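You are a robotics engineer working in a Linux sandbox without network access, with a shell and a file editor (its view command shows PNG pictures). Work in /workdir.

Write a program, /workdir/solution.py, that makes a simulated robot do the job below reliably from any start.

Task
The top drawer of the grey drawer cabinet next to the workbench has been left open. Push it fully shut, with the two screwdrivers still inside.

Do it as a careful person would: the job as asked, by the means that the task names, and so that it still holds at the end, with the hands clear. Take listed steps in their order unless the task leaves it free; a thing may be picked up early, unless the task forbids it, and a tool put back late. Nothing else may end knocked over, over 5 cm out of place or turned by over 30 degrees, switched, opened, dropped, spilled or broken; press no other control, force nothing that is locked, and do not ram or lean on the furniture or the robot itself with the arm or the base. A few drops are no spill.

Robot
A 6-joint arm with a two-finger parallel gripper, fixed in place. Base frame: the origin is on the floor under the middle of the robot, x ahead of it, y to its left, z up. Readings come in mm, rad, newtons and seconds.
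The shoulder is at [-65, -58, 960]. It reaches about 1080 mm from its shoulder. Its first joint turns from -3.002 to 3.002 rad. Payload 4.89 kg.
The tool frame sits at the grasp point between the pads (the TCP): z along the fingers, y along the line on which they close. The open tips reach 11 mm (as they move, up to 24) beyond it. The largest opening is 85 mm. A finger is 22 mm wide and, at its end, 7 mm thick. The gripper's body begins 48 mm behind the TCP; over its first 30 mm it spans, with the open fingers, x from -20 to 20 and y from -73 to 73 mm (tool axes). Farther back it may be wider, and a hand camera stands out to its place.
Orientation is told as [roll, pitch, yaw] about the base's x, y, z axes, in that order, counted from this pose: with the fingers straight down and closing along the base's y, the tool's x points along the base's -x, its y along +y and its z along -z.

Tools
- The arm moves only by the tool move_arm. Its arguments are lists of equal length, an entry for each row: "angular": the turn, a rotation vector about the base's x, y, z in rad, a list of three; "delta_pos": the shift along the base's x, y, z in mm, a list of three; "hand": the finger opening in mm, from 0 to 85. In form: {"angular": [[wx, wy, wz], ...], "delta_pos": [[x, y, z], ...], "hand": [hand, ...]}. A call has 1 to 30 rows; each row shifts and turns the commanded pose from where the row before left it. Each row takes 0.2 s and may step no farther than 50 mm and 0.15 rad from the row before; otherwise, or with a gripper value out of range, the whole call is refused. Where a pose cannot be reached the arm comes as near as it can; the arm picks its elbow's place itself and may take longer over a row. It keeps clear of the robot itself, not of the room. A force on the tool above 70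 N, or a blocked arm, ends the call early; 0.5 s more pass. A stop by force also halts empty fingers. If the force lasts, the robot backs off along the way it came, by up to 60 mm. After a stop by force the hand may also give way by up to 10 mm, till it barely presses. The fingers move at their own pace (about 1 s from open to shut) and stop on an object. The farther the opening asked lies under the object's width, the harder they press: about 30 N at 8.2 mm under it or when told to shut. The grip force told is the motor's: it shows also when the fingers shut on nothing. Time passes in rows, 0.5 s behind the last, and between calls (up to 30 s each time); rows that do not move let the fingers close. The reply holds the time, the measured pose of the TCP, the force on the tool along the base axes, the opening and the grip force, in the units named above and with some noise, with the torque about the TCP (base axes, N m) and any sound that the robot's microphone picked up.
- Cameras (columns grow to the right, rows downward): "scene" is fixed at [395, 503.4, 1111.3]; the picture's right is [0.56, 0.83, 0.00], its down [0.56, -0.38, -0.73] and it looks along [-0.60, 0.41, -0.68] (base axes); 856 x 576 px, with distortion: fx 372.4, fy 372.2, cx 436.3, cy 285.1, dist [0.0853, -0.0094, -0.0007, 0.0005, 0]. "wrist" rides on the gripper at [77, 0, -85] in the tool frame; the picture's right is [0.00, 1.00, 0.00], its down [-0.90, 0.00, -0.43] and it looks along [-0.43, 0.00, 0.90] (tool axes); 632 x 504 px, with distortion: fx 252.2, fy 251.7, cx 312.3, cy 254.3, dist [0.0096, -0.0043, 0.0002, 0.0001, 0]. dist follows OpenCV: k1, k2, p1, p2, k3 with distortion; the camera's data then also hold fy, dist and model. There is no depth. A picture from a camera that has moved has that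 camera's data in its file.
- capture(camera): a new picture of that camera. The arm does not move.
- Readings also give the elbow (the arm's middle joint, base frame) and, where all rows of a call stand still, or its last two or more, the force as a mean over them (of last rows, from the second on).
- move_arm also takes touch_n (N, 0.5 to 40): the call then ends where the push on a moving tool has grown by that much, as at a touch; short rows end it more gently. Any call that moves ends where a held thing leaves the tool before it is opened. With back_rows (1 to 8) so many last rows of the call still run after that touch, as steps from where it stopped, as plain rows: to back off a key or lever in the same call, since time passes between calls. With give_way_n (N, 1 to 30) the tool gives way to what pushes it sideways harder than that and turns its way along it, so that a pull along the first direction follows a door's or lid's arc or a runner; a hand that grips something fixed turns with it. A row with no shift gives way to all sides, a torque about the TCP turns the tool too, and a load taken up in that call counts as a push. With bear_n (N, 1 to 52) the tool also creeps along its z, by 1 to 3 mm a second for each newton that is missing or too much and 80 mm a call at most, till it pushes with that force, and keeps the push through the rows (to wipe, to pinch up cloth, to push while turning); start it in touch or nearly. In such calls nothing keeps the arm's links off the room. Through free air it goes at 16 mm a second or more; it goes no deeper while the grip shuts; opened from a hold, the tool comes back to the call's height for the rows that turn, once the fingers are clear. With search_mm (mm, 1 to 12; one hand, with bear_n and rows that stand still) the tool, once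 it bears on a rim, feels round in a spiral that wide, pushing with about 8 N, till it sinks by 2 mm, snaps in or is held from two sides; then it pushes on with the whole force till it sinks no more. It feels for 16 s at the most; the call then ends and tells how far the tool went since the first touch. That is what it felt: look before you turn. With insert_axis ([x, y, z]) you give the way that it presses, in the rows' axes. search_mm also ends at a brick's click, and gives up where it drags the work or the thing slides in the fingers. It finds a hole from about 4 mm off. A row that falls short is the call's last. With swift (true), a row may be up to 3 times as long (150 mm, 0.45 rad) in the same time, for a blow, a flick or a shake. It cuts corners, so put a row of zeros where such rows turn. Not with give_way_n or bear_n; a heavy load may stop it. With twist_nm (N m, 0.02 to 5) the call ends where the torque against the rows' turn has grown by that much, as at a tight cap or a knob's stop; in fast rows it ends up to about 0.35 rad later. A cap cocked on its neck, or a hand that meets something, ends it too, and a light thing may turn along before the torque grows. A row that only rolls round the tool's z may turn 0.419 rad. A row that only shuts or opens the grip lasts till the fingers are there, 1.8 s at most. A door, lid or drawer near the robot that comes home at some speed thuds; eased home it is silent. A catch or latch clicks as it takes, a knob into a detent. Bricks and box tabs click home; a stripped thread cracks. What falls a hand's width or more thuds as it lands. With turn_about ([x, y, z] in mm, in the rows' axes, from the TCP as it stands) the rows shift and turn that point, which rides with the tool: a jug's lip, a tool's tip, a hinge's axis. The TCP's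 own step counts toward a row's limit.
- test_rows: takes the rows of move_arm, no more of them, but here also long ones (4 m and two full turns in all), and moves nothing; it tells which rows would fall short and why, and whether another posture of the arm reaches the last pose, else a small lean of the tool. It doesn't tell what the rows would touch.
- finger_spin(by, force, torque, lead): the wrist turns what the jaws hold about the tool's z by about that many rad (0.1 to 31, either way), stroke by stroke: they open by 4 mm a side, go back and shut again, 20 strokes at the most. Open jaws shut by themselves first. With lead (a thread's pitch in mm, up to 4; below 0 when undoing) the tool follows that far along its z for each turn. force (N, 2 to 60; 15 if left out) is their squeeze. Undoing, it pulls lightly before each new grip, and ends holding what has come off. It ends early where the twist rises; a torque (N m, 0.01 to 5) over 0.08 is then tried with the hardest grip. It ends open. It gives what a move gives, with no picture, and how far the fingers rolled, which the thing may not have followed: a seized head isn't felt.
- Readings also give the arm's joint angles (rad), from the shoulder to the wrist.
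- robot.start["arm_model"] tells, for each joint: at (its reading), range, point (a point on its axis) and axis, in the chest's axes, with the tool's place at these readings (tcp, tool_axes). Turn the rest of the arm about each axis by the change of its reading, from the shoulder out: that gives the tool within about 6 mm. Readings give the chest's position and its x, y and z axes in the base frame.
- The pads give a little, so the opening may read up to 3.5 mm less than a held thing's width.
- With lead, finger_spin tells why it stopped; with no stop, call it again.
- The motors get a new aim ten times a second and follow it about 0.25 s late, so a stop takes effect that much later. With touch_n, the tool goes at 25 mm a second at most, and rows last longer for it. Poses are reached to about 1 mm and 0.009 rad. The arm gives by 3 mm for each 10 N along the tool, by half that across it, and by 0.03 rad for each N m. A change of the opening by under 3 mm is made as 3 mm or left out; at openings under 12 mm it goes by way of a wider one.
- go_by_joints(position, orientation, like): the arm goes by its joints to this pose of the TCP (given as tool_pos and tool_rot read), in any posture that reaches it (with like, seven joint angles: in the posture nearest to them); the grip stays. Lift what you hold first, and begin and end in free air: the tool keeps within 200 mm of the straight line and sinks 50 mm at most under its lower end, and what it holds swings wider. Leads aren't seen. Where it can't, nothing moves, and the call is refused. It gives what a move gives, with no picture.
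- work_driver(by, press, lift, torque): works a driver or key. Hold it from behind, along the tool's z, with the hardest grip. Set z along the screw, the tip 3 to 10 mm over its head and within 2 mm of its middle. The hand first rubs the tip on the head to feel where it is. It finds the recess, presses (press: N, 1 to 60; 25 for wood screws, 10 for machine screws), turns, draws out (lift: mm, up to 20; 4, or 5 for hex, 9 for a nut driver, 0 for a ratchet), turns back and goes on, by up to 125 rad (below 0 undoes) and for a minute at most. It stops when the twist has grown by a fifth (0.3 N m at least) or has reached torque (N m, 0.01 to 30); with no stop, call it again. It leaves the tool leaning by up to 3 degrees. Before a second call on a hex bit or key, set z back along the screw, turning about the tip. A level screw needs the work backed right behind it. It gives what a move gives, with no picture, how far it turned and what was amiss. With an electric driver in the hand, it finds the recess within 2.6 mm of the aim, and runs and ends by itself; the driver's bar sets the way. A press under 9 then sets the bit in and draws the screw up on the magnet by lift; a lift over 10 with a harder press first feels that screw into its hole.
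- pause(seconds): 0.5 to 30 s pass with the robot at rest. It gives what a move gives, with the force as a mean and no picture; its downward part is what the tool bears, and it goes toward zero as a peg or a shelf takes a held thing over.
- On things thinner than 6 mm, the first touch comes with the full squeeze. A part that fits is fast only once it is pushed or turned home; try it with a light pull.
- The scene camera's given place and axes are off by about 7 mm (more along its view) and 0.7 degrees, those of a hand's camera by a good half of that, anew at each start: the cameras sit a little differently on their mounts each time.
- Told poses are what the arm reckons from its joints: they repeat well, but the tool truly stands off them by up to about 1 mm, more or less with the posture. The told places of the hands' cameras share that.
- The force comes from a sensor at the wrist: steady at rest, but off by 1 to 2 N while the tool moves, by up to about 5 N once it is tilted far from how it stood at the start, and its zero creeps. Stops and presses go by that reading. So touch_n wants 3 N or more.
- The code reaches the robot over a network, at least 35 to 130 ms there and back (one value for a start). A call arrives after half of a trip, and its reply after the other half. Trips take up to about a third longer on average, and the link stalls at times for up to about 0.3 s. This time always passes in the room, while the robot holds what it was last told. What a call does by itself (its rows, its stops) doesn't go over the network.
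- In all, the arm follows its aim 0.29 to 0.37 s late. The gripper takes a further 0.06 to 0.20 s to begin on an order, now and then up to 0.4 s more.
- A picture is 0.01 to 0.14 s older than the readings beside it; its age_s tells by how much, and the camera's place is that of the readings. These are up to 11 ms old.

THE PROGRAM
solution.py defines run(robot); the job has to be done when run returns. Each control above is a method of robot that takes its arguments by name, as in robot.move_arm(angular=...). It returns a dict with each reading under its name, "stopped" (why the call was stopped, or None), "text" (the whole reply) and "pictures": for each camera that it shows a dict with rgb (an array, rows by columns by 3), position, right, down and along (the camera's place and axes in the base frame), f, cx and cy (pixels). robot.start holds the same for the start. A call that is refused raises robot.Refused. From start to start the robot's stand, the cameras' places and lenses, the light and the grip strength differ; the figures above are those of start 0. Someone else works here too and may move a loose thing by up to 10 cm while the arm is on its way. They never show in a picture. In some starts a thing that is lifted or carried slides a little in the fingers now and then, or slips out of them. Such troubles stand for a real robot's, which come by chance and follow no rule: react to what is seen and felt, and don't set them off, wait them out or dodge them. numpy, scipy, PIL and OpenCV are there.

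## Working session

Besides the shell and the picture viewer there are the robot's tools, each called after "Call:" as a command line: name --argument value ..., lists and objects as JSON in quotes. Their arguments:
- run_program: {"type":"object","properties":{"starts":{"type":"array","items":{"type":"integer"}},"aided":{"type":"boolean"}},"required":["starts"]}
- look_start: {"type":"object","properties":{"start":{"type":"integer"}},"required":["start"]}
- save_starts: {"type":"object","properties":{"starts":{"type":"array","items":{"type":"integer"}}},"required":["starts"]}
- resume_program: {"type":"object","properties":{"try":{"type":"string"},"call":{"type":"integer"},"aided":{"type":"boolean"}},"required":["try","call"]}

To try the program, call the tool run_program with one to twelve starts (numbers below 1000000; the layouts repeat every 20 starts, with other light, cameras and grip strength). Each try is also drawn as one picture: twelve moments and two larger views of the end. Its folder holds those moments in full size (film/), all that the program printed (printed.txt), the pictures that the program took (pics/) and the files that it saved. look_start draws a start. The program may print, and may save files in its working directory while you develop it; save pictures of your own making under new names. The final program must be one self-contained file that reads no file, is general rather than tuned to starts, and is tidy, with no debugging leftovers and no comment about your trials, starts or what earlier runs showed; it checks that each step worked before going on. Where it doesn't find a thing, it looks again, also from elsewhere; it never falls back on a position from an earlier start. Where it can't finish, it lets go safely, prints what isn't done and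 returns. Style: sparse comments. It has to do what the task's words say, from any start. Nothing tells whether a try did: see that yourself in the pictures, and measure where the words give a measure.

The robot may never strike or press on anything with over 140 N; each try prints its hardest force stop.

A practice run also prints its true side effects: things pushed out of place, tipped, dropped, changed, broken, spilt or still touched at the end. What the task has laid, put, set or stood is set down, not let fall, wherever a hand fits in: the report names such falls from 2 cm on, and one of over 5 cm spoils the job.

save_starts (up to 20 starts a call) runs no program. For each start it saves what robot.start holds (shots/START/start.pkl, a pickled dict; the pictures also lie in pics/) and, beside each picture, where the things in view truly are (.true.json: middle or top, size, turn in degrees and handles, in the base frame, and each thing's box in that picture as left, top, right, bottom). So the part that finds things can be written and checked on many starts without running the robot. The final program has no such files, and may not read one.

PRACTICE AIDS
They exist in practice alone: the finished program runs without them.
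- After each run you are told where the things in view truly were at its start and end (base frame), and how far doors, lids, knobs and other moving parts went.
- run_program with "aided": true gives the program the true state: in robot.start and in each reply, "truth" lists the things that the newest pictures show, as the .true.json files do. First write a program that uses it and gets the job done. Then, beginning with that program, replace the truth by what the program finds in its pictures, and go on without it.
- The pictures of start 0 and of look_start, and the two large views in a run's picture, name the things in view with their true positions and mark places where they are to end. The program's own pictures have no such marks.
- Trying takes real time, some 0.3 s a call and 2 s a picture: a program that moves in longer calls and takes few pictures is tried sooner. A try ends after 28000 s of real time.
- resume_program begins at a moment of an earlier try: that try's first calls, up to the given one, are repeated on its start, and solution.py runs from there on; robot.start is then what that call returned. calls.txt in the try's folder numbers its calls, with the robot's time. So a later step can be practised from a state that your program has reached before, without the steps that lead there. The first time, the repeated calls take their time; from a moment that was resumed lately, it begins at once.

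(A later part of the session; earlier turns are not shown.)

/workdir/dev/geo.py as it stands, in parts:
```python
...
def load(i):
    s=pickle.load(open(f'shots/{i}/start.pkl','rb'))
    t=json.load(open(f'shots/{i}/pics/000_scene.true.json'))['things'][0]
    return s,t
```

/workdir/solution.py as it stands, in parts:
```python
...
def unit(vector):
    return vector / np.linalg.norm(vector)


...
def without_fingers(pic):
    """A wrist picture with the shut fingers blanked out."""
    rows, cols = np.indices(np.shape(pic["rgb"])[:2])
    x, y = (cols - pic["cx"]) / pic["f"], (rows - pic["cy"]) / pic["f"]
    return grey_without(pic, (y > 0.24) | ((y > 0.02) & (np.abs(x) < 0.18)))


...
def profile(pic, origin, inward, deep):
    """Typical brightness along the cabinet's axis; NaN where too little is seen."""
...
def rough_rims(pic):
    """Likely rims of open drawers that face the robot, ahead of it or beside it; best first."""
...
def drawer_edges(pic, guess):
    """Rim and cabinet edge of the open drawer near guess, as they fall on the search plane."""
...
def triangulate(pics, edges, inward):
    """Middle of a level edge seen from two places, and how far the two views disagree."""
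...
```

Call:
run_program --starts '[1000,2101,3202,4303,5404,6505,7608,8709,9810,10911,12013,13115]'

```text
start 1000: the program ran to its end; ended at 37 s after 17 calls; force stops 0; side effects: none; picture: runs/009_start1000/film.png
truly, at the start (base frame, mm): top drawer middle [130.0, 853.0, 592.0], slid to 200.0 (shut 0.0, open 395.0); flat screwdriver middle [136.0, 819.0, 558.0], turned 20.0 degrees
truly, at the end (base frame, mm): top drawer middle [130.0, 1053.0, 592.0], slid to -0.0 (shut 0.0, open 395.0); wiping cloth middle [110.0, 1015.0, 720.0], its own corners [[39.0, 936.0, 720.0], [189.0, 944.0, 720.0], [181.0, 1094.0, 720.0], [31.0, 1086.0, 720.0]], 100% lying open; new filter cartridge middle [472.0, 834.0, 765.0], turned 0.0 degrees; pliers middle [458.0, 1041.0, 768.0], turned 90.0 degrees
truly, parts that move: top drawer slides from 0 (shut) to 395 (open) mm: 200 at the start, -0 to 200 on the way, -0 at the end; second drawer slides from 0 (shut) to 395 (open) mm: 0 at the start, 0 to 0 on the way, 0 at the end; bottom middle parts cabinet drawer slides from 0 (shut) to 125 (open) mm: 0 at the start, 0 to 0 on the way, 0 at the end; bottom right parts cabinet drawer slides from 0 (shut) to 125 (open) mm: 0 at the start, 0 to 0 on the way, 0 at the end; bottom left parts cabinet drawer slides from 0 (shut) to 125 (open) mm: 0 at the start, 0 to 0 on the way, 0 at the end
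The top drawer is shut.

start 2101: the program ran to its end; ended at 38 s after 17 calls; force stops 0; side effects: none; picture: runs/009_start2101/film.png
truly, at the start (base frame, mm): top drawer middle [180.0, 803.0, 592.0], slid to 200.0 (shut 0.0, open 395.0)
truly, at the end (base frame, mm): top drawer middle [180.0, 1003.0, 592.0], slid to -0.0 (shut 0.0, open 395.0); wiping cloth middle [160.0, 965.0, 720.0], its own corners [[89.0, 886.0, 720.0], [239.0, 894.0, 720.0], [231.0, 1044.0, 720.0], [81.0, 1036.0, 720.0]], 100% lying open; new filter cartridge middle [522.0, 784.0, 765.0], turned 0.0 degrees; pliers middle [508.0, 991.0, 768.0], turned 90.0 degrees
truly, parts that move: top drawer slides from 0 (shut) to 395 (open) mm: 200 at the start, -0 to 200 on the way, -0 at the end; bottom middle parts cabinet drawer slides from 0 (shut) to 125 (open) mm: 0 at the start, 0 to 0 on the way, 0 at the end; middle middle parts cabinet drawer slides from 0 (shut) to 125 (open) mm: 0 at the start, 0 to 0 on the way, 0 at the end; third drawer slides from 0 (shut) to 395 (open) mm: 0 at the start, 0 to 0 on the way, 0 at the end
The top drawer is shut.

start 3202: the program ran to its end; ended at 36 s after 17 calls; force stops 0; side effects: none; picture: runs/009_start3202/film.png
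truly, at the start (base frame, mm): top drawer middle [230.0, 853.0, 592.0], slid to 200.0 (shut 0.0, open 395.0)
truly, at the end (base frame, mm): top drawer middle [230.0, 1053.0, 592.0], slid to -0.0 (shut 0.0, open 395.0); wiping cloth middle [210.0, 1015.0, 720.0], its own corners [[139.0, 936.0, 720.0], [289.0, 944.0, 720.0], [281.0, 1094.0, 720.0], [131.0, 1086.0, 720.0]], 100% lying open; new filter cartridge middle [572.0, 834.0, 765.0], turned 0.0 degrees; pliers middle [558.0, 1041.0, 768.0], turned 90.0 degrees
truly, parts that move: top drawer slides from 0 (shut) to 395 (open) mm: 200 at the start, -0 to 200 on the way, -0 at the end; second drawer slides from 0 (shut) to 395 (open) mm: 0 at the start, 0 to 0 on the way, 0 at the end; bottom right parts cabinet drawer slides from 0 (shut) to 125 (open) mm: 0 at the start, 0 to 0 on the way, 0 at the end; bottom left parts cabinet drawer slides from 0 (shut) to 125 (open) mm: 0 at the start, 0 to 0 on the way, 0 at the end; middle middle parts cabinet drawer slides from 0 (shut) to 125 (open) mm: 0 at the start, 0 to 0 on the way, 0 at the end; third drawer slides from 0 (shut) to 395 (open) mm: 0 at the start, 0 to 0 on the way, 0 at the end
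The top drawer is shut.

start 4303: the program ran to its end; ended at 36 s after 17 calls; force stops 0; side effects: none; picture: runs/009_start4303/film.png
truly, at the start (base frame, mm): top drawer middle [180.0, 853.0, 592.0], slid to 200.0 (shut 0.0, open 395.0)
truly, at the end (base frame, mm): top drawer middle [180.0, 1053.0, 592.0], slid to -0.0 (shut 0.0, open 395.0); wiping cloth middle [160.0, 1015.0, 720.0], its own corners [[89.0, 936.0, 720.0], [239.0, 944.0, 720.0], [231.0, 1094.0, 720.0], [81.0, 1086.0, 720.0]], 100% lying open; new filter cartridge middle [522.0, 834.0, 765.0], turned 0.0 degrees; pliers middle [508.0, 1041.0, 768.0], turned 90.0 degrees
truly, parts that move: top drawer slides from 0 (shut) to 395 (open) mm: 200 at the start, -0 to 200 on the way, -0 at the end; middle middle parts cabinet drawer slides from 0 (shut) to 125 (open) mm: 0 at the start, 0 to 0 on the way, 0 at the end
The top drawer is shut.

start 5404: the program ran to its end; ended at 36 s after 17 calls; force stops 0; side effects: none; picture: runs/009_start5404/film.png
truly, at the start (base frame, mm): top drawer middle [130.0, 853.0, 592.0], slid to 200.0 (shut 0.0, open 395.0); flat screwdriver middle [136.0, 819.0, 558.0], turned 20.0 degrees; new filter cartridge middle [472.0, 834.0, 765.0], turned 0.0 degrees
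truly, at the end (base frame, mm): top drawer middle [130.0, 1053.0, 592.0], slid to -0.0 (shut 0.0, open 395.0); wiping cloth middle [110.0, 1015.0, 720.0], its own corners [[39.0, 936.0, 720.0], [189.0, 944.0, 720.0], [181.0, 1094.0, 720.0], [31.0, 1086.0, 720.0]], 100% lying open; new filter cartridge middle [472.0, 834.0, 765.0], turned 0.0 degrees; pliers middle [458.0, 1041.0, 768.0], turned 90.0 degrees
truly, parts that move: top drawer slides from 0 (shut) to 395 (open) mm: 200 at the start, -0 to 200 on the way, -0 at the end; second drawer slides from 0 (shut) to 395 (open) mm: 0 at the start, 0 to 0 on the way, 0 at the end
The top drawer is shut.

start 6505: the program ran to its end; ended at 36 s after 17 calls; force stops 0; side effects: none; picture: runs/009_start6505/film.png
truly, at the start (base frame, mm): top drawer middle [180.0, 803.0, 592.0], slid to 200.0 (shut 0.0, open 395.0)
truly, at the end (base frame, mm): top drawer middle [180.0, 1003.0, 592.0], slid to -0.0 (shut 0.0, open 395.0); wiping cloth middle [160.0, 965.0, 720.0], its own corners [[89.0, 886.0, 720.0], [239.0, 894.0, 720.0], [231.0, 1044.0, 720.0], [81.0, 1036.0, 720.0]], 100% lying open; new filter cartridge middle [522.0, 784.0, 765.0], turned 0.0 degrees; pliers middle [508.0, 991.0, 768.0], turned 90.0 degrees
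truly, parts that move: top drawer slides from 0 (shut) to 395 (open) mm: 200 at the start, -0 to 200 on the way, -0 at the end; bottom right parts cabinet drawer slides from 0 (shut) to 125 (open) mm: 0 at the start, 0 to 0 on the way, 0 at the end; bottom left parts cabinet drawer slides from 0 (shut) to 125 (open) mm: 0 at the start, 0 to 0 on the way, 0 at the end; middle middle parts cabinet drawer slides from 0 (shut) to 125 (open) mm: 0 at the start, 0 to 0 on the way, 0 at the end; third drawer slides from 0 (shut) to 395 (open) mm: 0 at the start, 0 to 0 on the way, 0 at the end
The top drawer is shut.

start 7608: the program ran to its end; ended at 38 s after 17 calls; force stops 0; side effects: none; picture: runs/009_start7608/film.png
truly, at the start (base frame, mm): top drawer middle [130.0, 853.0, 592.0], slid to 200.0 (shut 0.0, open 395.0)
truly, at the end (base frame, mm): top drawer middle [130.0, 1053.0, 592.0], slid to -0.0 (shut 0.0, open 395.0); wiping cloth middle [110.0, 1015.0, 720.0], its own corners [[39.0, 936.0, 720.0], [189.0, 944.0, 720.0], [181.0, 1094.0, 720.0], [31.0, 1086.0, 720.0]], 100% lying open; new filter cartridge middle [472.0, 834.0, 765.0], turned 0.0 degrees; pliers middle [458.0, 1041.0, 768.0], turned 90.0 degrees
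truly, parts that move: top drawer slides from 0 (shut) to 395 (open) mm: 200 at the start, -0 to 200 on the way, -0 at the end; bottom right parts cabinet drawer slides from 0 (shut) to 125 (open) mm: 0 at the start, 0 to 0 on the way, 0 at the end; middle middle parts cabinet drawer slides from 0 (shut) to 125 (open) mm: 0 at the start, 0 to 0 on the way, 0 at the end; bottom left parts cabinet drawer slides from 0 (shut) to 125 (open) mm: 0 at the start, 0 to 0 on the way, 0 at the end
The top drawer is shut.

start 8709: the program ran to its end; ended at 38 s after 18 calls; force stops 0; side effects: none; picture: runs/009_start8709/film.png
truly, at the start (base frame, mm): top drawer middle [180.0, 803.0, 592.0], slid to 200.0 (shut 0.0, open 395.0); flat screwdriver middle [186.0, 769.0, 558.0], turned 20.0 degrees; wiping cloth middle [160.0, 965.0, 720.0], its own corners [[89.0, 886.0, 720.0], [239.0, 894.0, 720.0], [231.0, 1044.0, 720.0], [81.0, 1036.0, 720.0]], 100% lying open; new filter cartridge middle [522.0, 784.0, 765.0], turned 0.0 degrees; cross screwdriver middle [182.0, 979.0, 558.0], turned -26.0 degrees
truly, at the end (base frame, mm): top drawer middle [180.0, 1003.0, 592.0], slid to -0.0 (shut 0.0, open 395.0); wiping cloth middle [160.0, 965.0, 720.0], its own corners [[89.0, 886.0, 720.0], [239.0, 894.0, 720.0], [231.0, 1044.0, 720.0], [81.0, 1036.0, 720.0]], 100% lying open; new filter cartridge middle [522.0, 784.0, 765.0], turned 0.0 degrees; pliers middle [508.0, 991.0, 768.0], turned 90.0 degrees
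truly, parts that move: top drawer slides from 0 (shut) to 395 (open) mm: 200 at the start, -0 to 200 on the way, -0 at the end; second drawer slides from 0 (shut) to 395 (open) mm: 0 at the start, 0 to 0 on the way, 0 at the end; bottom middle parts cabinet drawer slides from 0 (shut) to 125 (open) mm: 0 at the start, 0 to 0 on the way, 0 at the end; middle middle parts cabinet drawer slides from 0 (shut) to 125 (open) mm: 0 at the start, 0 to 0 on the way, 0 at the end; third drawer slides from 0 (shut) to 395 (open) mm: 0 at the start, 0 to 0 on the way, 0 at the end
The top drawer is shut.

start 9810: the program ran to its end; ended at 37 s after 17 calls; force stops 0; side effects: none; picture: runs/009_start9810/film.png
truly, at the start (base frame, mm): top drawer middle [230.0, 853.0, 592.0], slid to 200.0 (shut 0.0, open 395.0); new filter cartridge middle [572.0, 834.0, 765.0], turned 0.0 degrees
truly, at the end (base frame, mm): top drawer middle [230.0, 1053.0, 592.0], slid to -0.0 (shut 0.0, open 395.0); wiping cloth middle [210.0, 1015.0, 720.0], its own corners [[139.0, 936.0, 720.0], [289.0, 944.0, 720.0], [281.0, 1094.0, 720.0], [131.0, 1086.0, 720.0]], 100% lying open; new filter cartridge middle [572.0, 834.0, 765.0], turned 0.0 degrees; pliers middle [558.0, 1041.0, 768.0], turned 90.0 degrees
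truly, parts that move: top drawer slides from 0 (shut) to 395 (open) mm: 200 at the start, -0 to 200 on the way, -0 at the end; bottom middle parts cabinet drawer slides from 0 (shut) to 125 (open) mm: 0 at the start, 0 to 0 on the way, 0 at the end; middle middle parts cabinet drawer slides from 0 (shut) to 125 (open) mm: 0 at the start, 0 to 0 on the way, 0 at the end
The top drawer is shut.

start 10911: the program ran to its end; ended at 38 s after 17 calls; force stops 0; side effects: none; picture: runs/009_start10911/film.png
truly, at the start (base frame, mm): top drawer middle [180.0, 853.0, 592.0], slid to 200.0 (shut 0.0, open 395.0)
truly, at the end (base frame, mm): top drawer middle [180.0, 1053.0, 592.0], slid to -0.0 (shut 0.0, open 395.0); wiping cloth middle [160.0, 1015.0, 720.0], its own corners [[89.0, 936.0, 720.0], [239.0, 944.0, 720.0], [231.0, 1094.0, 720.0], [81.0, 1086.0, 720.0]], 100% lying open; new filter cartridge middle [522.0, 834.0, 765.0], turned 0.0 degrees; pliers middle [508.0, 1041.0, 768.0], turned 90.0 degrees
truly, parts that move: top drawer slides from 0 (shut) to 395 (open) mm: 200 at the start, -0 to 200 on the way, -0 at the end; second drawer slides from 0 (shut) to 395 (open) mm: 0 at the start, 0 to 0 on the way, 0 at the end; bottom middle parts cabinet drawer slides from 0 (shut) to 125 (open) mm: 0 at the start, 0 to 0 on the way, 0 at the end; bottom left parts cabinet drawer slides from 0 (shut) to 125 (open) mm: 0 at the start, 0 to 0 on the way, 0 at the end; middle middle parts cabinet drawer slides from 0 (shut) to 125 (open) mm: 0 at the start, 0 to 0 on the way, 0 at the end; third drawer slides from 0 (shut) to 395 (open) mm: 0 at the start, 0 to 0 on the way, 0 at the end
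The top drawer is shut.

start 12013: the program ran to its end; ended at 37 s after 17 calls; force stops 0; side effects: none; picture: runs/009_start12013/film.png
truly, at the start (base frame, mm): top drawer middle [230.0, 853.0, 592.0], slid to 200.0 (shut 0.0, open 395.0); flat screwdriver middle [236.0, 819.0, 558.0], turned 20.0 degrees
truly, at the end (base frame, mm): top drawer middle [230.0, 1053.0, 592.0], slid to -0.0 (shut 0.0, open 395.0); wiping cloth middle [210.0, 1015.0, 720.0], its own corners [[139.0, 936.0, 720.0], [289.0, 944.0, 720.0], [281.0, 1094.0, 720.0], [131.0, 1086.0, 720.0]], 100% lying open; new filter cartridge middle [572.0, 834.0, 765.0], turned 0.0 degrees; pliers middle [558.0, 1041.0, 768.0], turned 90.0 degrees
truly, parts that move: top drawer slides from 0 (shut) to 395 (open) mm: 200 at the start, -0 to 200 on the way, -0 at the end; second drawer slides from 0 (shut) to 395 (open) mm: 0 at the start, 0 to 0 on the way, 0 at the end; bottom middle parts cabinet drawer slides from 0 (shut) to 125 (open) mm: 0 at the start, 0 to 0 on the way, 0 at the end; third drawer slides from 0 (shut) to 395 (open) mm: 0 at the start, 0 to 0 on the way, 0 at the end; middle middle parts cabinet drawer slides from 0 (shut) to 125 (open) mm: 0 at the start, 0 to 0 on the way, 0 at the end
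The top drawer is shut.

start 13115: the program ran to its end; ended at 38 s after 17 calls; force stops 0; side effects: none; picture: runs/009_start13115/film.png
truly, at the start (base frame, mm): top drawer middle [230.0, 853.0, 592.0], slid to 200.0 (shut 0.0, open 395.0)
truly, at the end (base frame, mm): top drawer middle [230.0, 1053.0, 592.0], slid to -0.0 (shut 0.0, open 395.0); wiping cloth middle [210.0, 1015.0, 720.0], its own corners [[139.0, 936.0, 720.0], [289.0, 944.0, 720.0], [281.0, 1094.0, 720.0], [131.0, 1086.0, 720.0]], 100% lying open; new filter cartridge middle [572.0, 834.0, 765.0], turned 0.0 degrees; pliers middle [558.0, 1041.0, 768.0], turned 90.0 degrees
truly, parts that move: top drawer slides from 0 (shut) to 395 (open) mm: 200 at the start, -0 to 200 on the way, -0 at the end; bottom right parts cabinet drawer slides from 0 (shut) to 125 (open) mm: 0 at the start, 0 to 0 on the way, 0 at the end; bottom left parts cabinet drawer slides from 0 (shut) to 125 (open) mm: 0 at the start, 0 to 0 on the way, 0 at the end; middle middle parts cabinet drawer slides from 0 (shut) to 125 (open) mm: 0 at the start, 0 to 0 on the way, 0 at the end
The top drawer is shut.
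```

View /workdir/runs/009_start8709/film.png

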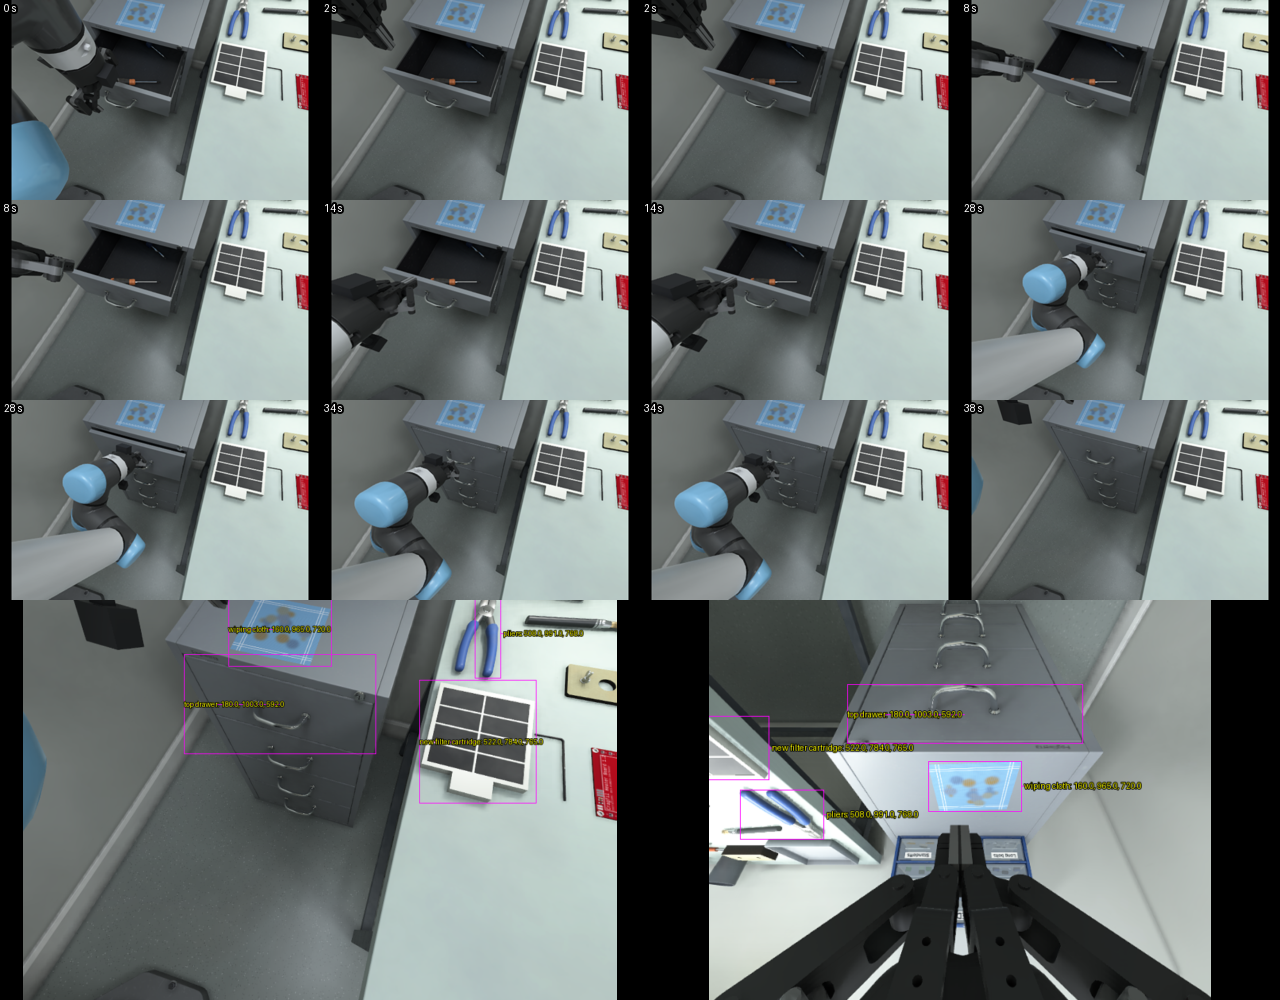

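```bash
cd /workdir; cat > dev/t3.py <<'E'
import sys,glob,json;sys.path.insert(0,'.')
from solution import *
def ld(f):
    p={k:(np.array(v) if isinstance(v,list) else v) for k,v in json.load(open(f[:-3]+'json')).items()}
    p['rgb']=cv2.imread(f)[...,::-1];return without_fingers(p)
ims=[]
for d in sorted(glob.glob('runs/009_*')+glob.glob('runs/007_*')):
    P=[ld(f) for f in sorted(glob.glob(d+'/pics/*wrist.png'))[1:]]
    g=rough_rims(P[0])[0]
    E=[drawer_edges(p,g) for p in P[:2]]
    n=unit(E[0][0].inward+E[1][0].inward)
    rim,mm=triangulate(P[:2],[e[0] for e in E],n);rail,_=triangulate(P[:2],[e[1] for e in E],n)
    face=rim+((rail-rim)@n)*n
    con=[]
    for p,e in zip(P,E):
        s=np.log(profile(p,e[0].middle,n,np.arange(-12,45.))+8);con.append(round(float(s[:8].mean()-max(s[16:28].mean(),s[32:].mean())),2))
    deep=np.arange(-100,61.);s=profile(P[2],face,n,deep);f=np.median(s[deep<-20]);w=(deep>-45)&(deep<0)
    r=np.abs(np.log((s+1)/(f+1)))[w]
    print(d[5:],rim.round(),round(face[1],1),'mis',round(mm),'dz',round(rail[2]-rim[2]),'contrast',con,'ratio %.2f'%(f/np.median(s[deep>35])),'odd',(r>.25).sum(),'max %.2f'%r.max())
    if '009' in d: ims.append(np.vstack([cv2.resize(P[k]['rgb'][:360,100:530,::-1],(316,264)) for k in (1,2)]))
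cv2.imwrite('dev/r.png',np.vstack([np.hstack(ims[:6]),np.hstack(ims[6:])]))
E
python3 dev/t3.py
```

```text
007_start12 [184. 689. 693.] 874.2 mis 13 dz -1 contrast [1.37, 1.06] ratio 0.51 odd 1 max 0.29
007_start14 [189. 742. 693.] 922.7 mis 14 dz 2 contrast [1.41, 1.03] ratio 0.53 odd 0 max 0.11
007_start43 [193. 735. 693.] 919.1 mis 6 dz 2 contrast [1.19, 1.02] ratio 0.53 odd 0 max 0.24
007_start57 [245. 737. 692.] 919.1 mis 4 dz 3 contrast [1.41, 1.03] ratio 0.55 odd 0 max 0.11
007_start6 [235. 736. 693.] 922.4 mis 13 dz -2 contrast [1.4, 1.05] ratio 0.52 odd 0 max 0.24
007_start7 [188. 729. 696.] 916.3 mis 13 dz 1 contrast [1.33, 1.04] ratio 0.54 odd 3 max 0.29
009_start1000 [140. 726. 694.] 917.3 mis 11 dz -4 contrast [1.24, 1.01] ratio 0.52 odd 0 max 0.23
009_start10911 [182. 733. 696.] 917.7 mis 13 dz 3 contrast [1.3, 1.03] ratio 0.52 odd 1 max 0.26
009_start12013 [243. 733. 690.] 921.7 mis 10 dz -5 contrast [1.34, 1.05] ratio 0.51 odd 0 max 0.23
009_start13115 [233. 736. 699.] 920.5 mis 12 dz 1 contrast [1.36, 1.03] ratio 0.55 odd 0 max 0.21
009_start2101 [190. 687. 696.] 869.0 mis 10 dz 2 contrast [1.4, 1.03] ratio 0.52 odd 0 max 0.12
009_start3202 [234. 728. 697.] 917.8 mis 15 dz 0 contrast [1.28, 1.05] ratio 0.50 odd 2 max 0.30
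009_start4303 [197. 736. 695.] 923.3 mis 3 dz -3 contrast [1.35, 1.03] ratio 0.55 odd 0 max 0.21
009_start5404 [144. 736. 697.] 922.0 mis 11 dz 3 contrast [1.26, 1.02] ratio 0.53 odd 2 max 0.31
009_start6505 [185. 688. 695.] 872.7 mis 13 dz 2 contrast [1.39, 1.05] ratio 0.52 odd 1 max 0.29
009_start7608 [139. 738. 698.] 921.9 mis 14 dz 3 contrast [1.42, 1.05] ratio 0.53 odd 1 max 0.27
009_start8709 [190. 685. 695.] 871.8 mis 11 dz 1 contrast [1.22, 1.02] ratio 0.53 odd 2 max 0.26
009_start9810 [236. 734. 695.] 919.2 mis 14 dz 1 contrast [1.35, 1.05] ratio 0.54 odd 0 max 0.24
```

View /workdir/dev/r.png

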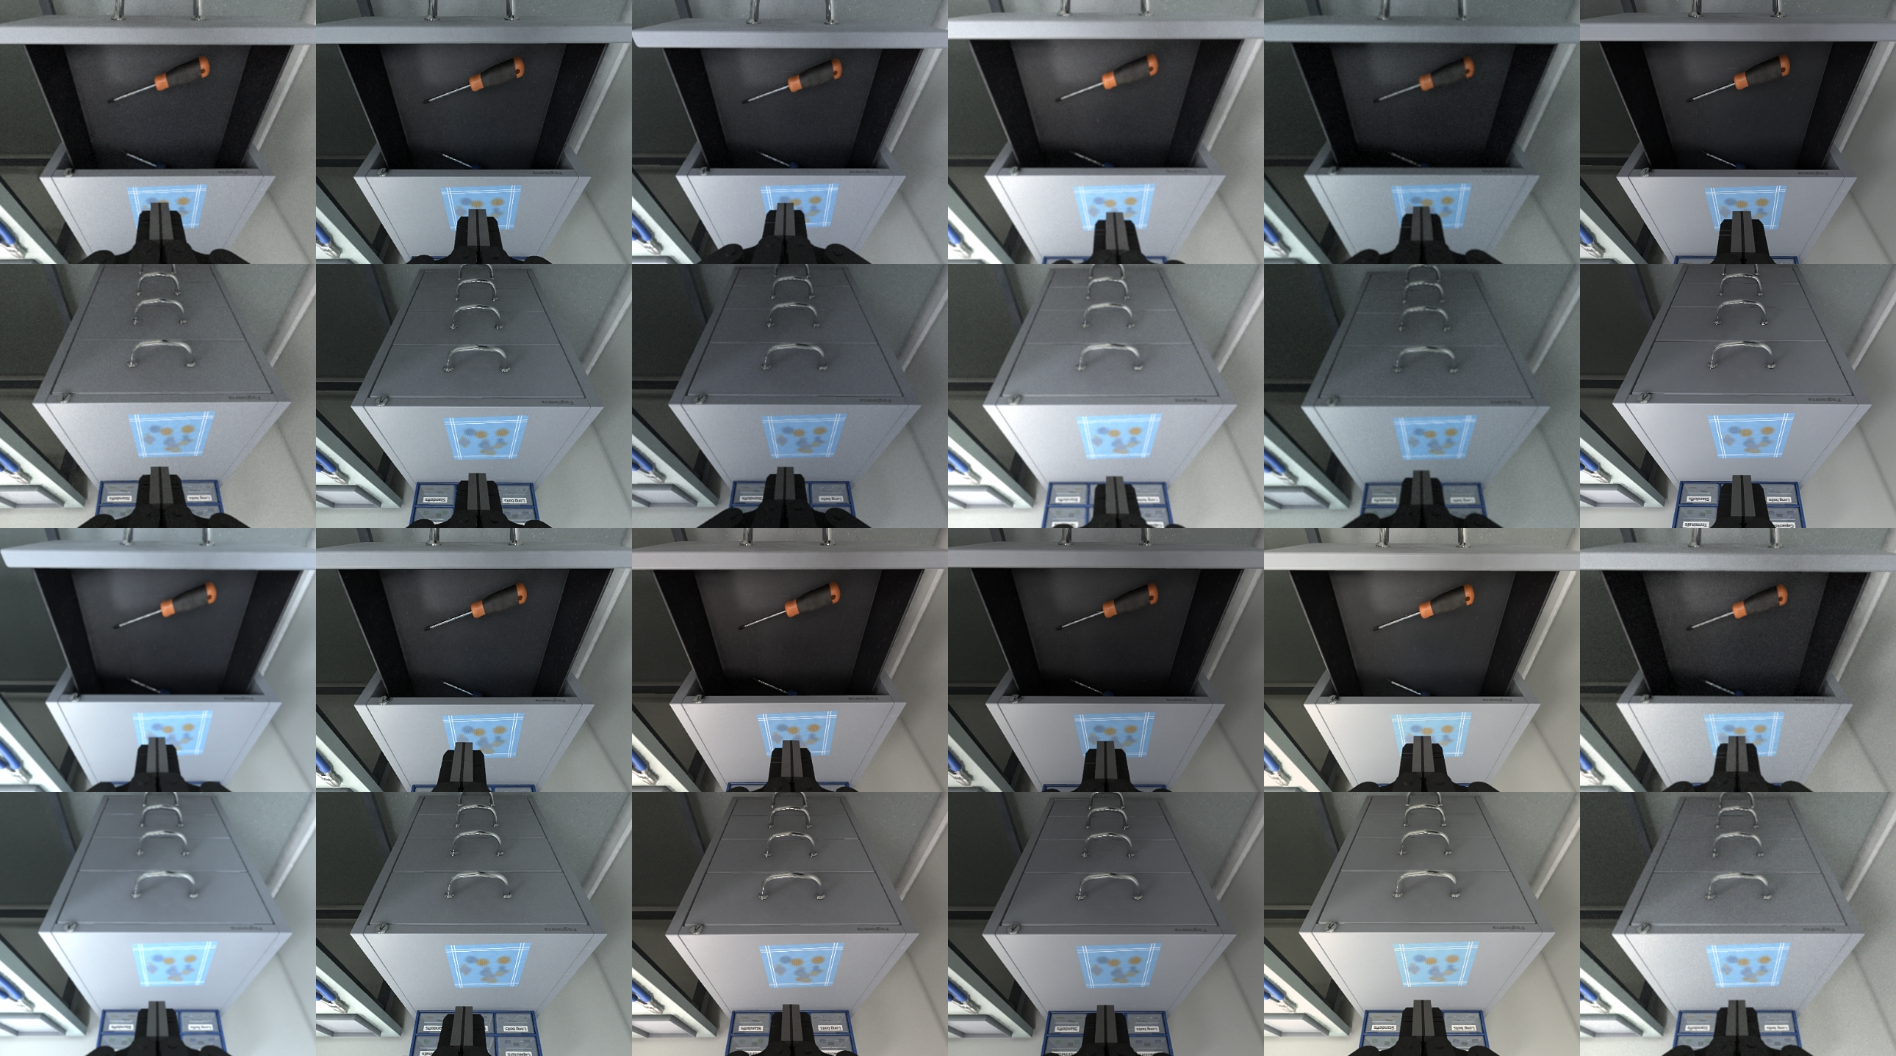

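Call:
run_program --starts '[20006,31107,42212,53314,64416,75517,86618,97719,123457,456789,777777,999983]'

```text
start 20006: the program ran to its end; ended at 36 s after 17 calls; force stops 0; side effects: none; picture: runs/010_start20006/film.png
truly, at the start (base frame, mm): top drawer middle [230.0, 853.0, 592.0], slid to 200.0 (shut 0.0, open 395.0)
truly, at the end (base frame, mm): top drawer middle [230.0, 1053.0, 592.0], slid to -0.0 (shut 0.0, open 395.0); wiping cloth middle [210.0, 1015.0, 720.0], its own corners [[139.0, 936.0, 720.0], [289.0, 944.0, 720.0], [281.0, 1094.0, 720.0], [131.0, 1086.0, 720.0]], 100% lying open; new filter cartridge middle [572.0, 834.0, 765.0], turned 0.0 degrees; pliers middle [558.0, 1041.0, 768.0], turned 90.0 degrees
truly, parts that move: top drawer slides from 0 (shut) to 395 (open) mm: 200 at the start, -0 to 200 on the way, -0 at the end; second drawer slides from 0 (shut) to 395 (open) mm: 0 at the start, 0 to 0 on the way, 0 at the end; bottom right parts cabinet drawer slides from 0 (shut) to 125 (open) mm: 0 at the start, 0 to 0 on the way, 0 at the end; middle middle parts cabinet drawer slides from 0 (shut) to 125 (open) mm: 0 at the start, 0 to 0 on the way, 0 at the end; bottom left parts cabinet drawer slides from 0 (shut) to 125 (open) mm: 0 at the start, 0 to 0 on the way, 0 at the end; third drawer slides from 0 (shut) to 395 (open) mm: 0 at the start, 0 to 0 on the way, 0 at the end
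The top drawer is shut.

start 31107: the program ran to its end; ended at 36 s after 17 calls; force stops 0; side effects: none; picture: runs/010_start31107/film.png
truly, at the start (base frame, mm): top drawer middle [180.0, 853.0, 592.0], slid to 200.0 (shut 0.0, open 395.0); flat screwdriver middle [186.0, 819.0, 558.0], turned 20.0 degrees; wiping cloth middle [160.0, 1015.0, 720.0], its own corners [[89.0, 936.0, 720.0], [239.0, 944.0, 720.0], [231.0, 1094.0, 720.0], [81.0, 1086.0, 720.0]], 100% lying open
truly, at the end (base frame, mm): top drawer middle [180.0, 1053.0, 592.0], slid to -0.0 (shut 0.0, open 395.0); wiping cloth middle [160.0, 1015.0, 720.0], its own corners [[89.0, 936.0, 720.0], [239.0, 944.0, 720.0], [231.0, 1094.0, 720.0], [81.0, 1086.0, 720.0]], 100% lying open; new filter cartridge middle [522.0, 834.0, 765.0], turned 0.0 degrees; pliers middle [508.0, 1041.0, 768.0], turned 90.0 degrees
truly, parts that move: top drawer slides from 0 (shut) to 395 (open) mm: 200 at the start, -0 to 200 on the way, -0 at the end; second drawer slides from 0 (shut) to 395 (open) mm: 0 at the start, 0 to 0 on the way, 0 at the end
The top drawer is shut.

start 42212: the program ran to its end; ended at 37 s after 17 calls; force stops 0; side effects: none; picture: runs/010_start42212/film.png
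truly, at the start (base frame, mm): top drawer middle [180.0, 803.0, 592.0], slid to 200.0 (shut 0.0, open 395.0)
truly, at the end (base frame, mm): top drawer middle [180.0, 1003.0, 592.0], slid to -0.0 (shut 0.0, open 395.0); wiping cloth middle [160.0, 965.0, 720.0], its own corners [[89.0, 886.0, 720.0], [239.0, 894.0, 720.0], [231.0, 1044.0, 720.0], [81.0, 1036.0, 720.0]], 100% lying open; new filter cartridge middle [522.0, 784.0, 765.0], turned 0.0 degrees; pliers middle [508.0, 991.0, 768.0], turned 90.0 degrees
truly, parts that move: top drawer slides from 0 (shut) to 395 (open) mm: 200 at the start, -0 to 200 on the way, -0 at the end
The top drawer is shut.

start 53314: the program ran to its end; ended at 37 s after 17 calls; force stops 0; side effects: none; picture: runs/010_start53314/film.png
truly, at the start (base frame, mm): top drawer middle [180.0, 853.0, 592.0], slid to 200.0 (shut 0.0, open 395.0)
truly, at the end (base frame, mm): top drawer middle [180.0, 1053.0, 592.0], slid to -0.0 (shut 0.0, open 395.0); wiping cloth middle [160.0, 1015.0, 720.0], its own corners [[89.0, 936.0, 720.0], [239.0, 944.0, 720.0], [231.0, 1094.0, 720.0], [81.0, 1086.0, 720.0]], 100% lying open; new filter cartridge middle [522.0, 834.0, 765.0], turned 0.0 degrees; pliers middle [508.0, 1041.0, 768.0], turned 90.0 degrees
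truly, parts that move: top drawer slides from 0 (shut) to 395 (open) mm: 200 at the start, -0 to 200 on the way, -0 at the end; second drawer slides from 0 (shut) to 395 (open) mm: 0 at the start, 0 to 0 on the way, 0 at the end; bottom middle parts cabinet drawer slides from 0 (shut) to 125 (open) mm: 0 at the start, 0 to 0 on the way, 0 at the end; bottom right parts cabinet drawer slides from 0 (shut) to 125 (open) mm: 0 at the start, 0 to 0 on the way, 0 at the end; bottom left parts cabinet drawer slides from 0 (shut) to 125 (open) mm: 0 at the start, 0 to 0 on the way, 0 at the end; middle middle parts cabinet drawer slides from 0 (shut) to 125 (open) mm: 0 at the start, 0 to 0 on the way, 0 at the end
The top drawer is shut.

start 64416: the program ran to its end; ended at 37 s after 17 calls; force stops 0; side effects: none; picture: runs/010_start64416/film.png
truly, at the start (base frame, mm): top drawer middle [180.0, 853.0, 592.0], slid to 200.0 (shut 0.0, open 395.0); flat screwdriver middle [186.0, 819.0, 558.0], turned 20.0 degrees
truly, at the end (base frame, mm): top drawer middle [180.0, 1053.0, 592.0], slid to -0.0 (shut 0.0, open 395.0); wiping cloth middle [160.0, 1015.0, 720.0], its own corners [[89.0, 936.0, 720.0], [239.0, 944.0, 720.0], [231.0, 1094.0, 720.0], [81.0, 1086.0, 720.0]], 100% lying open; new filter cartridge middle [522.0, 834.0, 765.0], turned 0.0 degrees; pliers middle [508.0, 1041.0, 768.0], turned 90.0 degrees
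truly, parts that move: top drawer slides from 0 (shut) to 395 (open) mm: 200 at the start, -0 to 200 on the way, -0 at the end; middle middle parts cabinet drawer slides from 0 (shut) to 125 (open) mm: 0 at the start, 0 to 0 on the way, 0 at the end
The top drawer is shut.

start 75517: the program ran to its end; ended at 36 s after 17 calls; force stops 0; side effects: none; picture: runs/010_start75517/film.png
truly, at the start (base frame, mm): top drawer middle [230.0, 853.0, 592.0], slid to 200.0 (shut 0.0, open 395.0)
truly, at the end (base frame, mm): top drawer middle [230.0, 1053.0, 592.0], slid to -0.0 (shut 0.0, open 395.0); wiping cloth middle [210.0, 1015.0, 720.0], its own corners [[139.0, 936.0, 720.0], [289.0, 944.0, 720.0], [281.0, 1094.0, 720.0], [131.0, 1086.0, 720.0]], 100% lying open; new filter cartridge middle [572.0, 834.0, 765.0], turned 0.0 degrees; pliers middle [558.0, 1041.0, 768.0], turned 90.0 degrees
truly, parts that move: top drawer slides from 0 (shut) to 395 (open) mm: 200 at the start, -0 to 200 on the way, -0 at the end; second drawer slides from 0 (shut) to 395 (open) mm: 0 at the start, 0 to 0 on the way, 0 at the end; bottom middle parts cabinet drawer slides from 0 (shut) to 125 (open) mm: 0 at the start, 0 to 0 on the way, 0 at the end; bottom right parts cabinet drawer slides from 0 (shut) to 125 (open) mm: 0 at the start, 0 to 0 on the way, 0 at the end
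The top drawer is shut.

start 86618: the program ran to its end; ended at 37 s after 17 calls; force stops 0; side effects: none; picture: runs/010_start86618/film.png
truly, at the start (base frame, mm): top drawer middle [180.0, 853.0, 592.0], slid to 200.0 (shut 0.0, open 395.0); flat screwdriver middle [186.0, 819.0, 558.0], turned 20.0 degrees
truly, at the end (base frame, mm): top drawer middle [180.0, 1053.0, 592.0], slid to -0.0 (shut 0.0, open 395.0); wiping cloth middle [160.0, 1015.0, 720.0], its own corners [[89.0, 936.0, 720.0], [239.0, 944.0, 720.0], [231.0, 1094.0, 720.0], [81.0, 1086.0, 720.0]], 100% lying open; new filter cartridge middle [522.0, 834.0, 765.0], turned 0.0 degrees; pliers middle [508.0, 1041.0, 768.0], turned 90.0 degrees
truly, parts that move: top drawer slides from 0 (shut) to 395 (open) mm: 200 at the start, -0 to 200 on the way, -0 at the end; second drawer slides from 0 (shut) to 395 (open) mm: 0 at the start, 0 to 0 on the way, 0 at the end; bottom right parts cabinet drawer slides from 0 (shut) to 125 (open) mm: 0 at the start, 0 to 0 on the way, 0 at the end; bottom left parts cabinet drawer slides from 0 (shut) to 125 (open) mm: 0 at the start, 0 to 0 on the way, 0 at the end; middle middle parts cabinet drawer slides from 0 (shut) to 125 (open) mm: 0 at the start, 0 to 0 on the way, 0 at the end; third drawer slides from 0 (shut) to 395 (open) mm: 0 at the start, 0 to 0 on the way, 0 at the end
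The top drawer is shut.

start 97719: the program ran to its end; ended at 37 s after 17 calls; force stops 0; side effects: none; picture: runs/010_start97719/film.png
truly, at the start (base frame, mm): top drawer middle [180.0, 853.0, 592.0], slid to 200.0 (shut 0.0, open 395.0); new filter cartridge middle [522.0, 834.0, 765.0], turned 0.0 degrees; hex key middle [615.0, 825.0, 761.0], turned 92.0 degrees
truly, at the end (base frame, mm): top drawer middle [180.0, 1053.0, 592.0], slid to -0.0 (shut 0.0, open 395.0); wiping cloth middle [160.0, 1015.0, 720.0], its own corners [[89.0, 936.0, 720.0], [239.0, 944.0, 720.0], [231.0, 1094.0, 720.0], [81.0, 1086.0, 720.0]], 100% lying open; new filter cartridge middle [522.0, 834.0, 765.0], turned 0.0 degrees; pliers middle [508.0, 1041.0, 768.0], turned 90.0 degrees
truly, parts that move: top drawer slides from 0 (shut) to 395 (open) mm: 200 at the start, -0 to 200 on the way, -0 at the end; bottom right parts cabinet drawer slides from 0 (shut) to 125 (open) mm: 0 at the start, 0 to 0 on the way, 0 at the end; middle middle parts cabinet drawer slides from 0 (shut) to 125 (open) mm: 0 at the start, 0 to 0 on the way, 0 at the end; bottom left parts cabinet drawer slides from 0 (shut) to 125 (open) mm: 0 at the start, 0 to 0 on the way, 0 at the end
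The top drawer is shut.

start 123457: the program ran to its end; ended at 37 s after 17 calls; force stops 0; side effects: none; picture: runs/010_start123457/film.png
truly, at the start (base frame, mm): top drawer middle [230.0, 853.0, 592.0], slid to 200.0 (shut 0.0, open 395.0); new filter cartridge middle [572.0, 834.0, 765.0], turned 0.0 degrees
truly, at the end (base frame, mm): top drawer middle [230.0, 1053.0, 592.0], slid to -0.0 (shut 0.0, open 395.0); wiping cloth middle [210.0, 1015.0, 720.0], its own corners [[139.0, 936.0, 720.0], [289.0, 944.0, 720.0], [281.0, 1094.0, 720.0], [131.0, 1086.0, 720.0]], 100% lying open; new filter cartridge middle [572.0, 834.0, 765.0], turned 0.0 degrees; pliers middle [558.0, 1041.0, 768.0], turned 90.0 degrees
truly, parts that move: top drawer slides from 0 (shut) to 395 (open) mm: 200 at the start, -0 to 200 on the way, -0 at the end; bottom middle parts cabinet drawer slides from 0 (shut) to 125 (open) mm: 0 at the start, 0 to 0 on the way, 0 at the end; bottom right parts cabinet drawer slides from 0 (shut) to 125 (open) mm: 0 at the start, 0 to 0 on the way, 0 at the end; middle middle parts cabinet drawer slides from 0 (shut) to 125 (open) mm: 0 at the start, 0 to 0 on the way, 0 at the end
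The top drawer is shut.

start 456789: the program ran to its end; ended at 38 s after 17 calls; force stops 0; side effects: none; picture: runs/010_start456789/film.png
truly, at the start (base frame, mm): top drawer middle [180.0, 803.0, 592.0], slid to 200.0 (shut 0.0, open 395.0)
truly, at the end (base frame, mm): top drawer middle [180.0, 1003.0, 592.0], slid to -0.0 (shut 0.0, open 395.0); wiping cloth middle [160.0, 965.0, 720.0], its own corners [[89.0, 886.0, 720.0], [239.0, 894.0, 720.0], [231.0, 1044.0, 720.0], [81.0, 1036.0, 720.0]], 100% lying open; new filter cartridge middle [522.0, 784.0, 765.0], turned 0.0 degrees; pliers middle [508.0, 991.0, 768.0], turned 90.0 degrees
truly, parts that move: top drawer slides from 0 (shut) to 395 (open) mm: 200 at the start, -0 to 200 on the way, -0 at the end; middle middle parts cabinet drawer slides from 0 (shut) to 125 (open) mm: 0 at the start, 0 to 0 on the way, 0 at the end
The top drawer is shut.

start 777777: the program ran to its end; ended at 38 s after 17 calls; force stops 0; side effects: none; picture: runs/010_start777777/film.png
truly, at the start (base frame, mm): top drawer middle [230.0, 853.0, 592.0], slid to 200.0 (shut 0.0, open 395.0); flat screwdriver middle [236.0, 819.0, 558.0], turned 20.0 degrees
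truly, at the end (base frame, mm): top drawer middle [230.0, 1053.0, 592.0], slid to -0.0 (shut 0.0, open 395.0); wiping cloth middle [210.0, 1015.0, 720.0], its own corners [[139.0, 936.0, 720.0], [289.0, 944.0, 720.0], [281.0, 1094.0, 720.0], [131.0, 1086.0, 720.0]], 100% lying open; new filter cartridge middle [572.0, 834.0, 765.0], turned 0.0 degrees; pliers middle [558.0, 1041.0, 768.0], turned 90.0 degrees
truly, parts that move: top drawer slides from 0 (shut) to 395 (open) mm: 200 at the start, -0 to 200 on the way, -0 at the end; second drawer slides from 0 (shut) to 395 (open) mm: 0 at the start, 0 to 0 on the way, 0 at the end; bottom right parts cabinet drawer slides from 0 (shut) to 125 (open) mm: 0 at the start, 0 to 0 on the way, 0 at the end; bottom left parts cabinet drawer slides from 0 (shut) to 125 (open) mm: 0 at the start, 0 to 0 on the way, 0 at the end; middle middle parts cabinet drawer slides from 0 (shut) to 125 (open) mm: 0 at the start, 0 to 0 on the way, 0 at the end
The top drawer is shut.

start 999983: the program ran to its end; ended at 38 s after 17 calls; force stops 0; side effects: none; picture: runs/010_start999983/film.png
truly, at the start (base frame, mm): top drawer middle [180.0, 853.0, 592.0], slid to 200.0 (shut 0.0, open 395.0); flat screwdriver middle [186.0, 819.0, 558.0], turned 20.0 degrees
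truly, at the end (base frame, mm): top drawer middle [180.0, 1053.0, 592.0], slid to -0.0 (shut 0.0, open 395.0); wiping cloth middle [160.0, 1015.0, 720.0], its own corners [[89.0, 936.0, 720.0], [239.0, 944.0, 720.0], [231.0, 1094.0, 720.0], [81.0, 1086.0, 720.0]], 100% lying open; new filter cartridge middle [522.0, 834.0, 765.0], turned 0.0 degrees; pliers middle [508.0, 1041.0, 768.0], turned 90.0 degrees
truly, parts that move: top drawer slides from 0 (shut) to 395 (open) mm: 200 at the start, -0 to 200 on the way, -0 at the end; bottom right parts cabinet drawer slides from 0 (shut) to 125 (open) mm: 0 at the start, 0 to 0 on the way, 0 at the end; middle middle parts cabinet drawer slides from 0 (shut) to 125 (open) mm: 0 at the start, 0 to 0 on the way, 0 at the end; bottom left parts cabinet drawer slides from 0 (shut) to 125 (open) mm: 0 at the start, 0 to 0 on the way, 0 at the end
The top drawer is shut.
```

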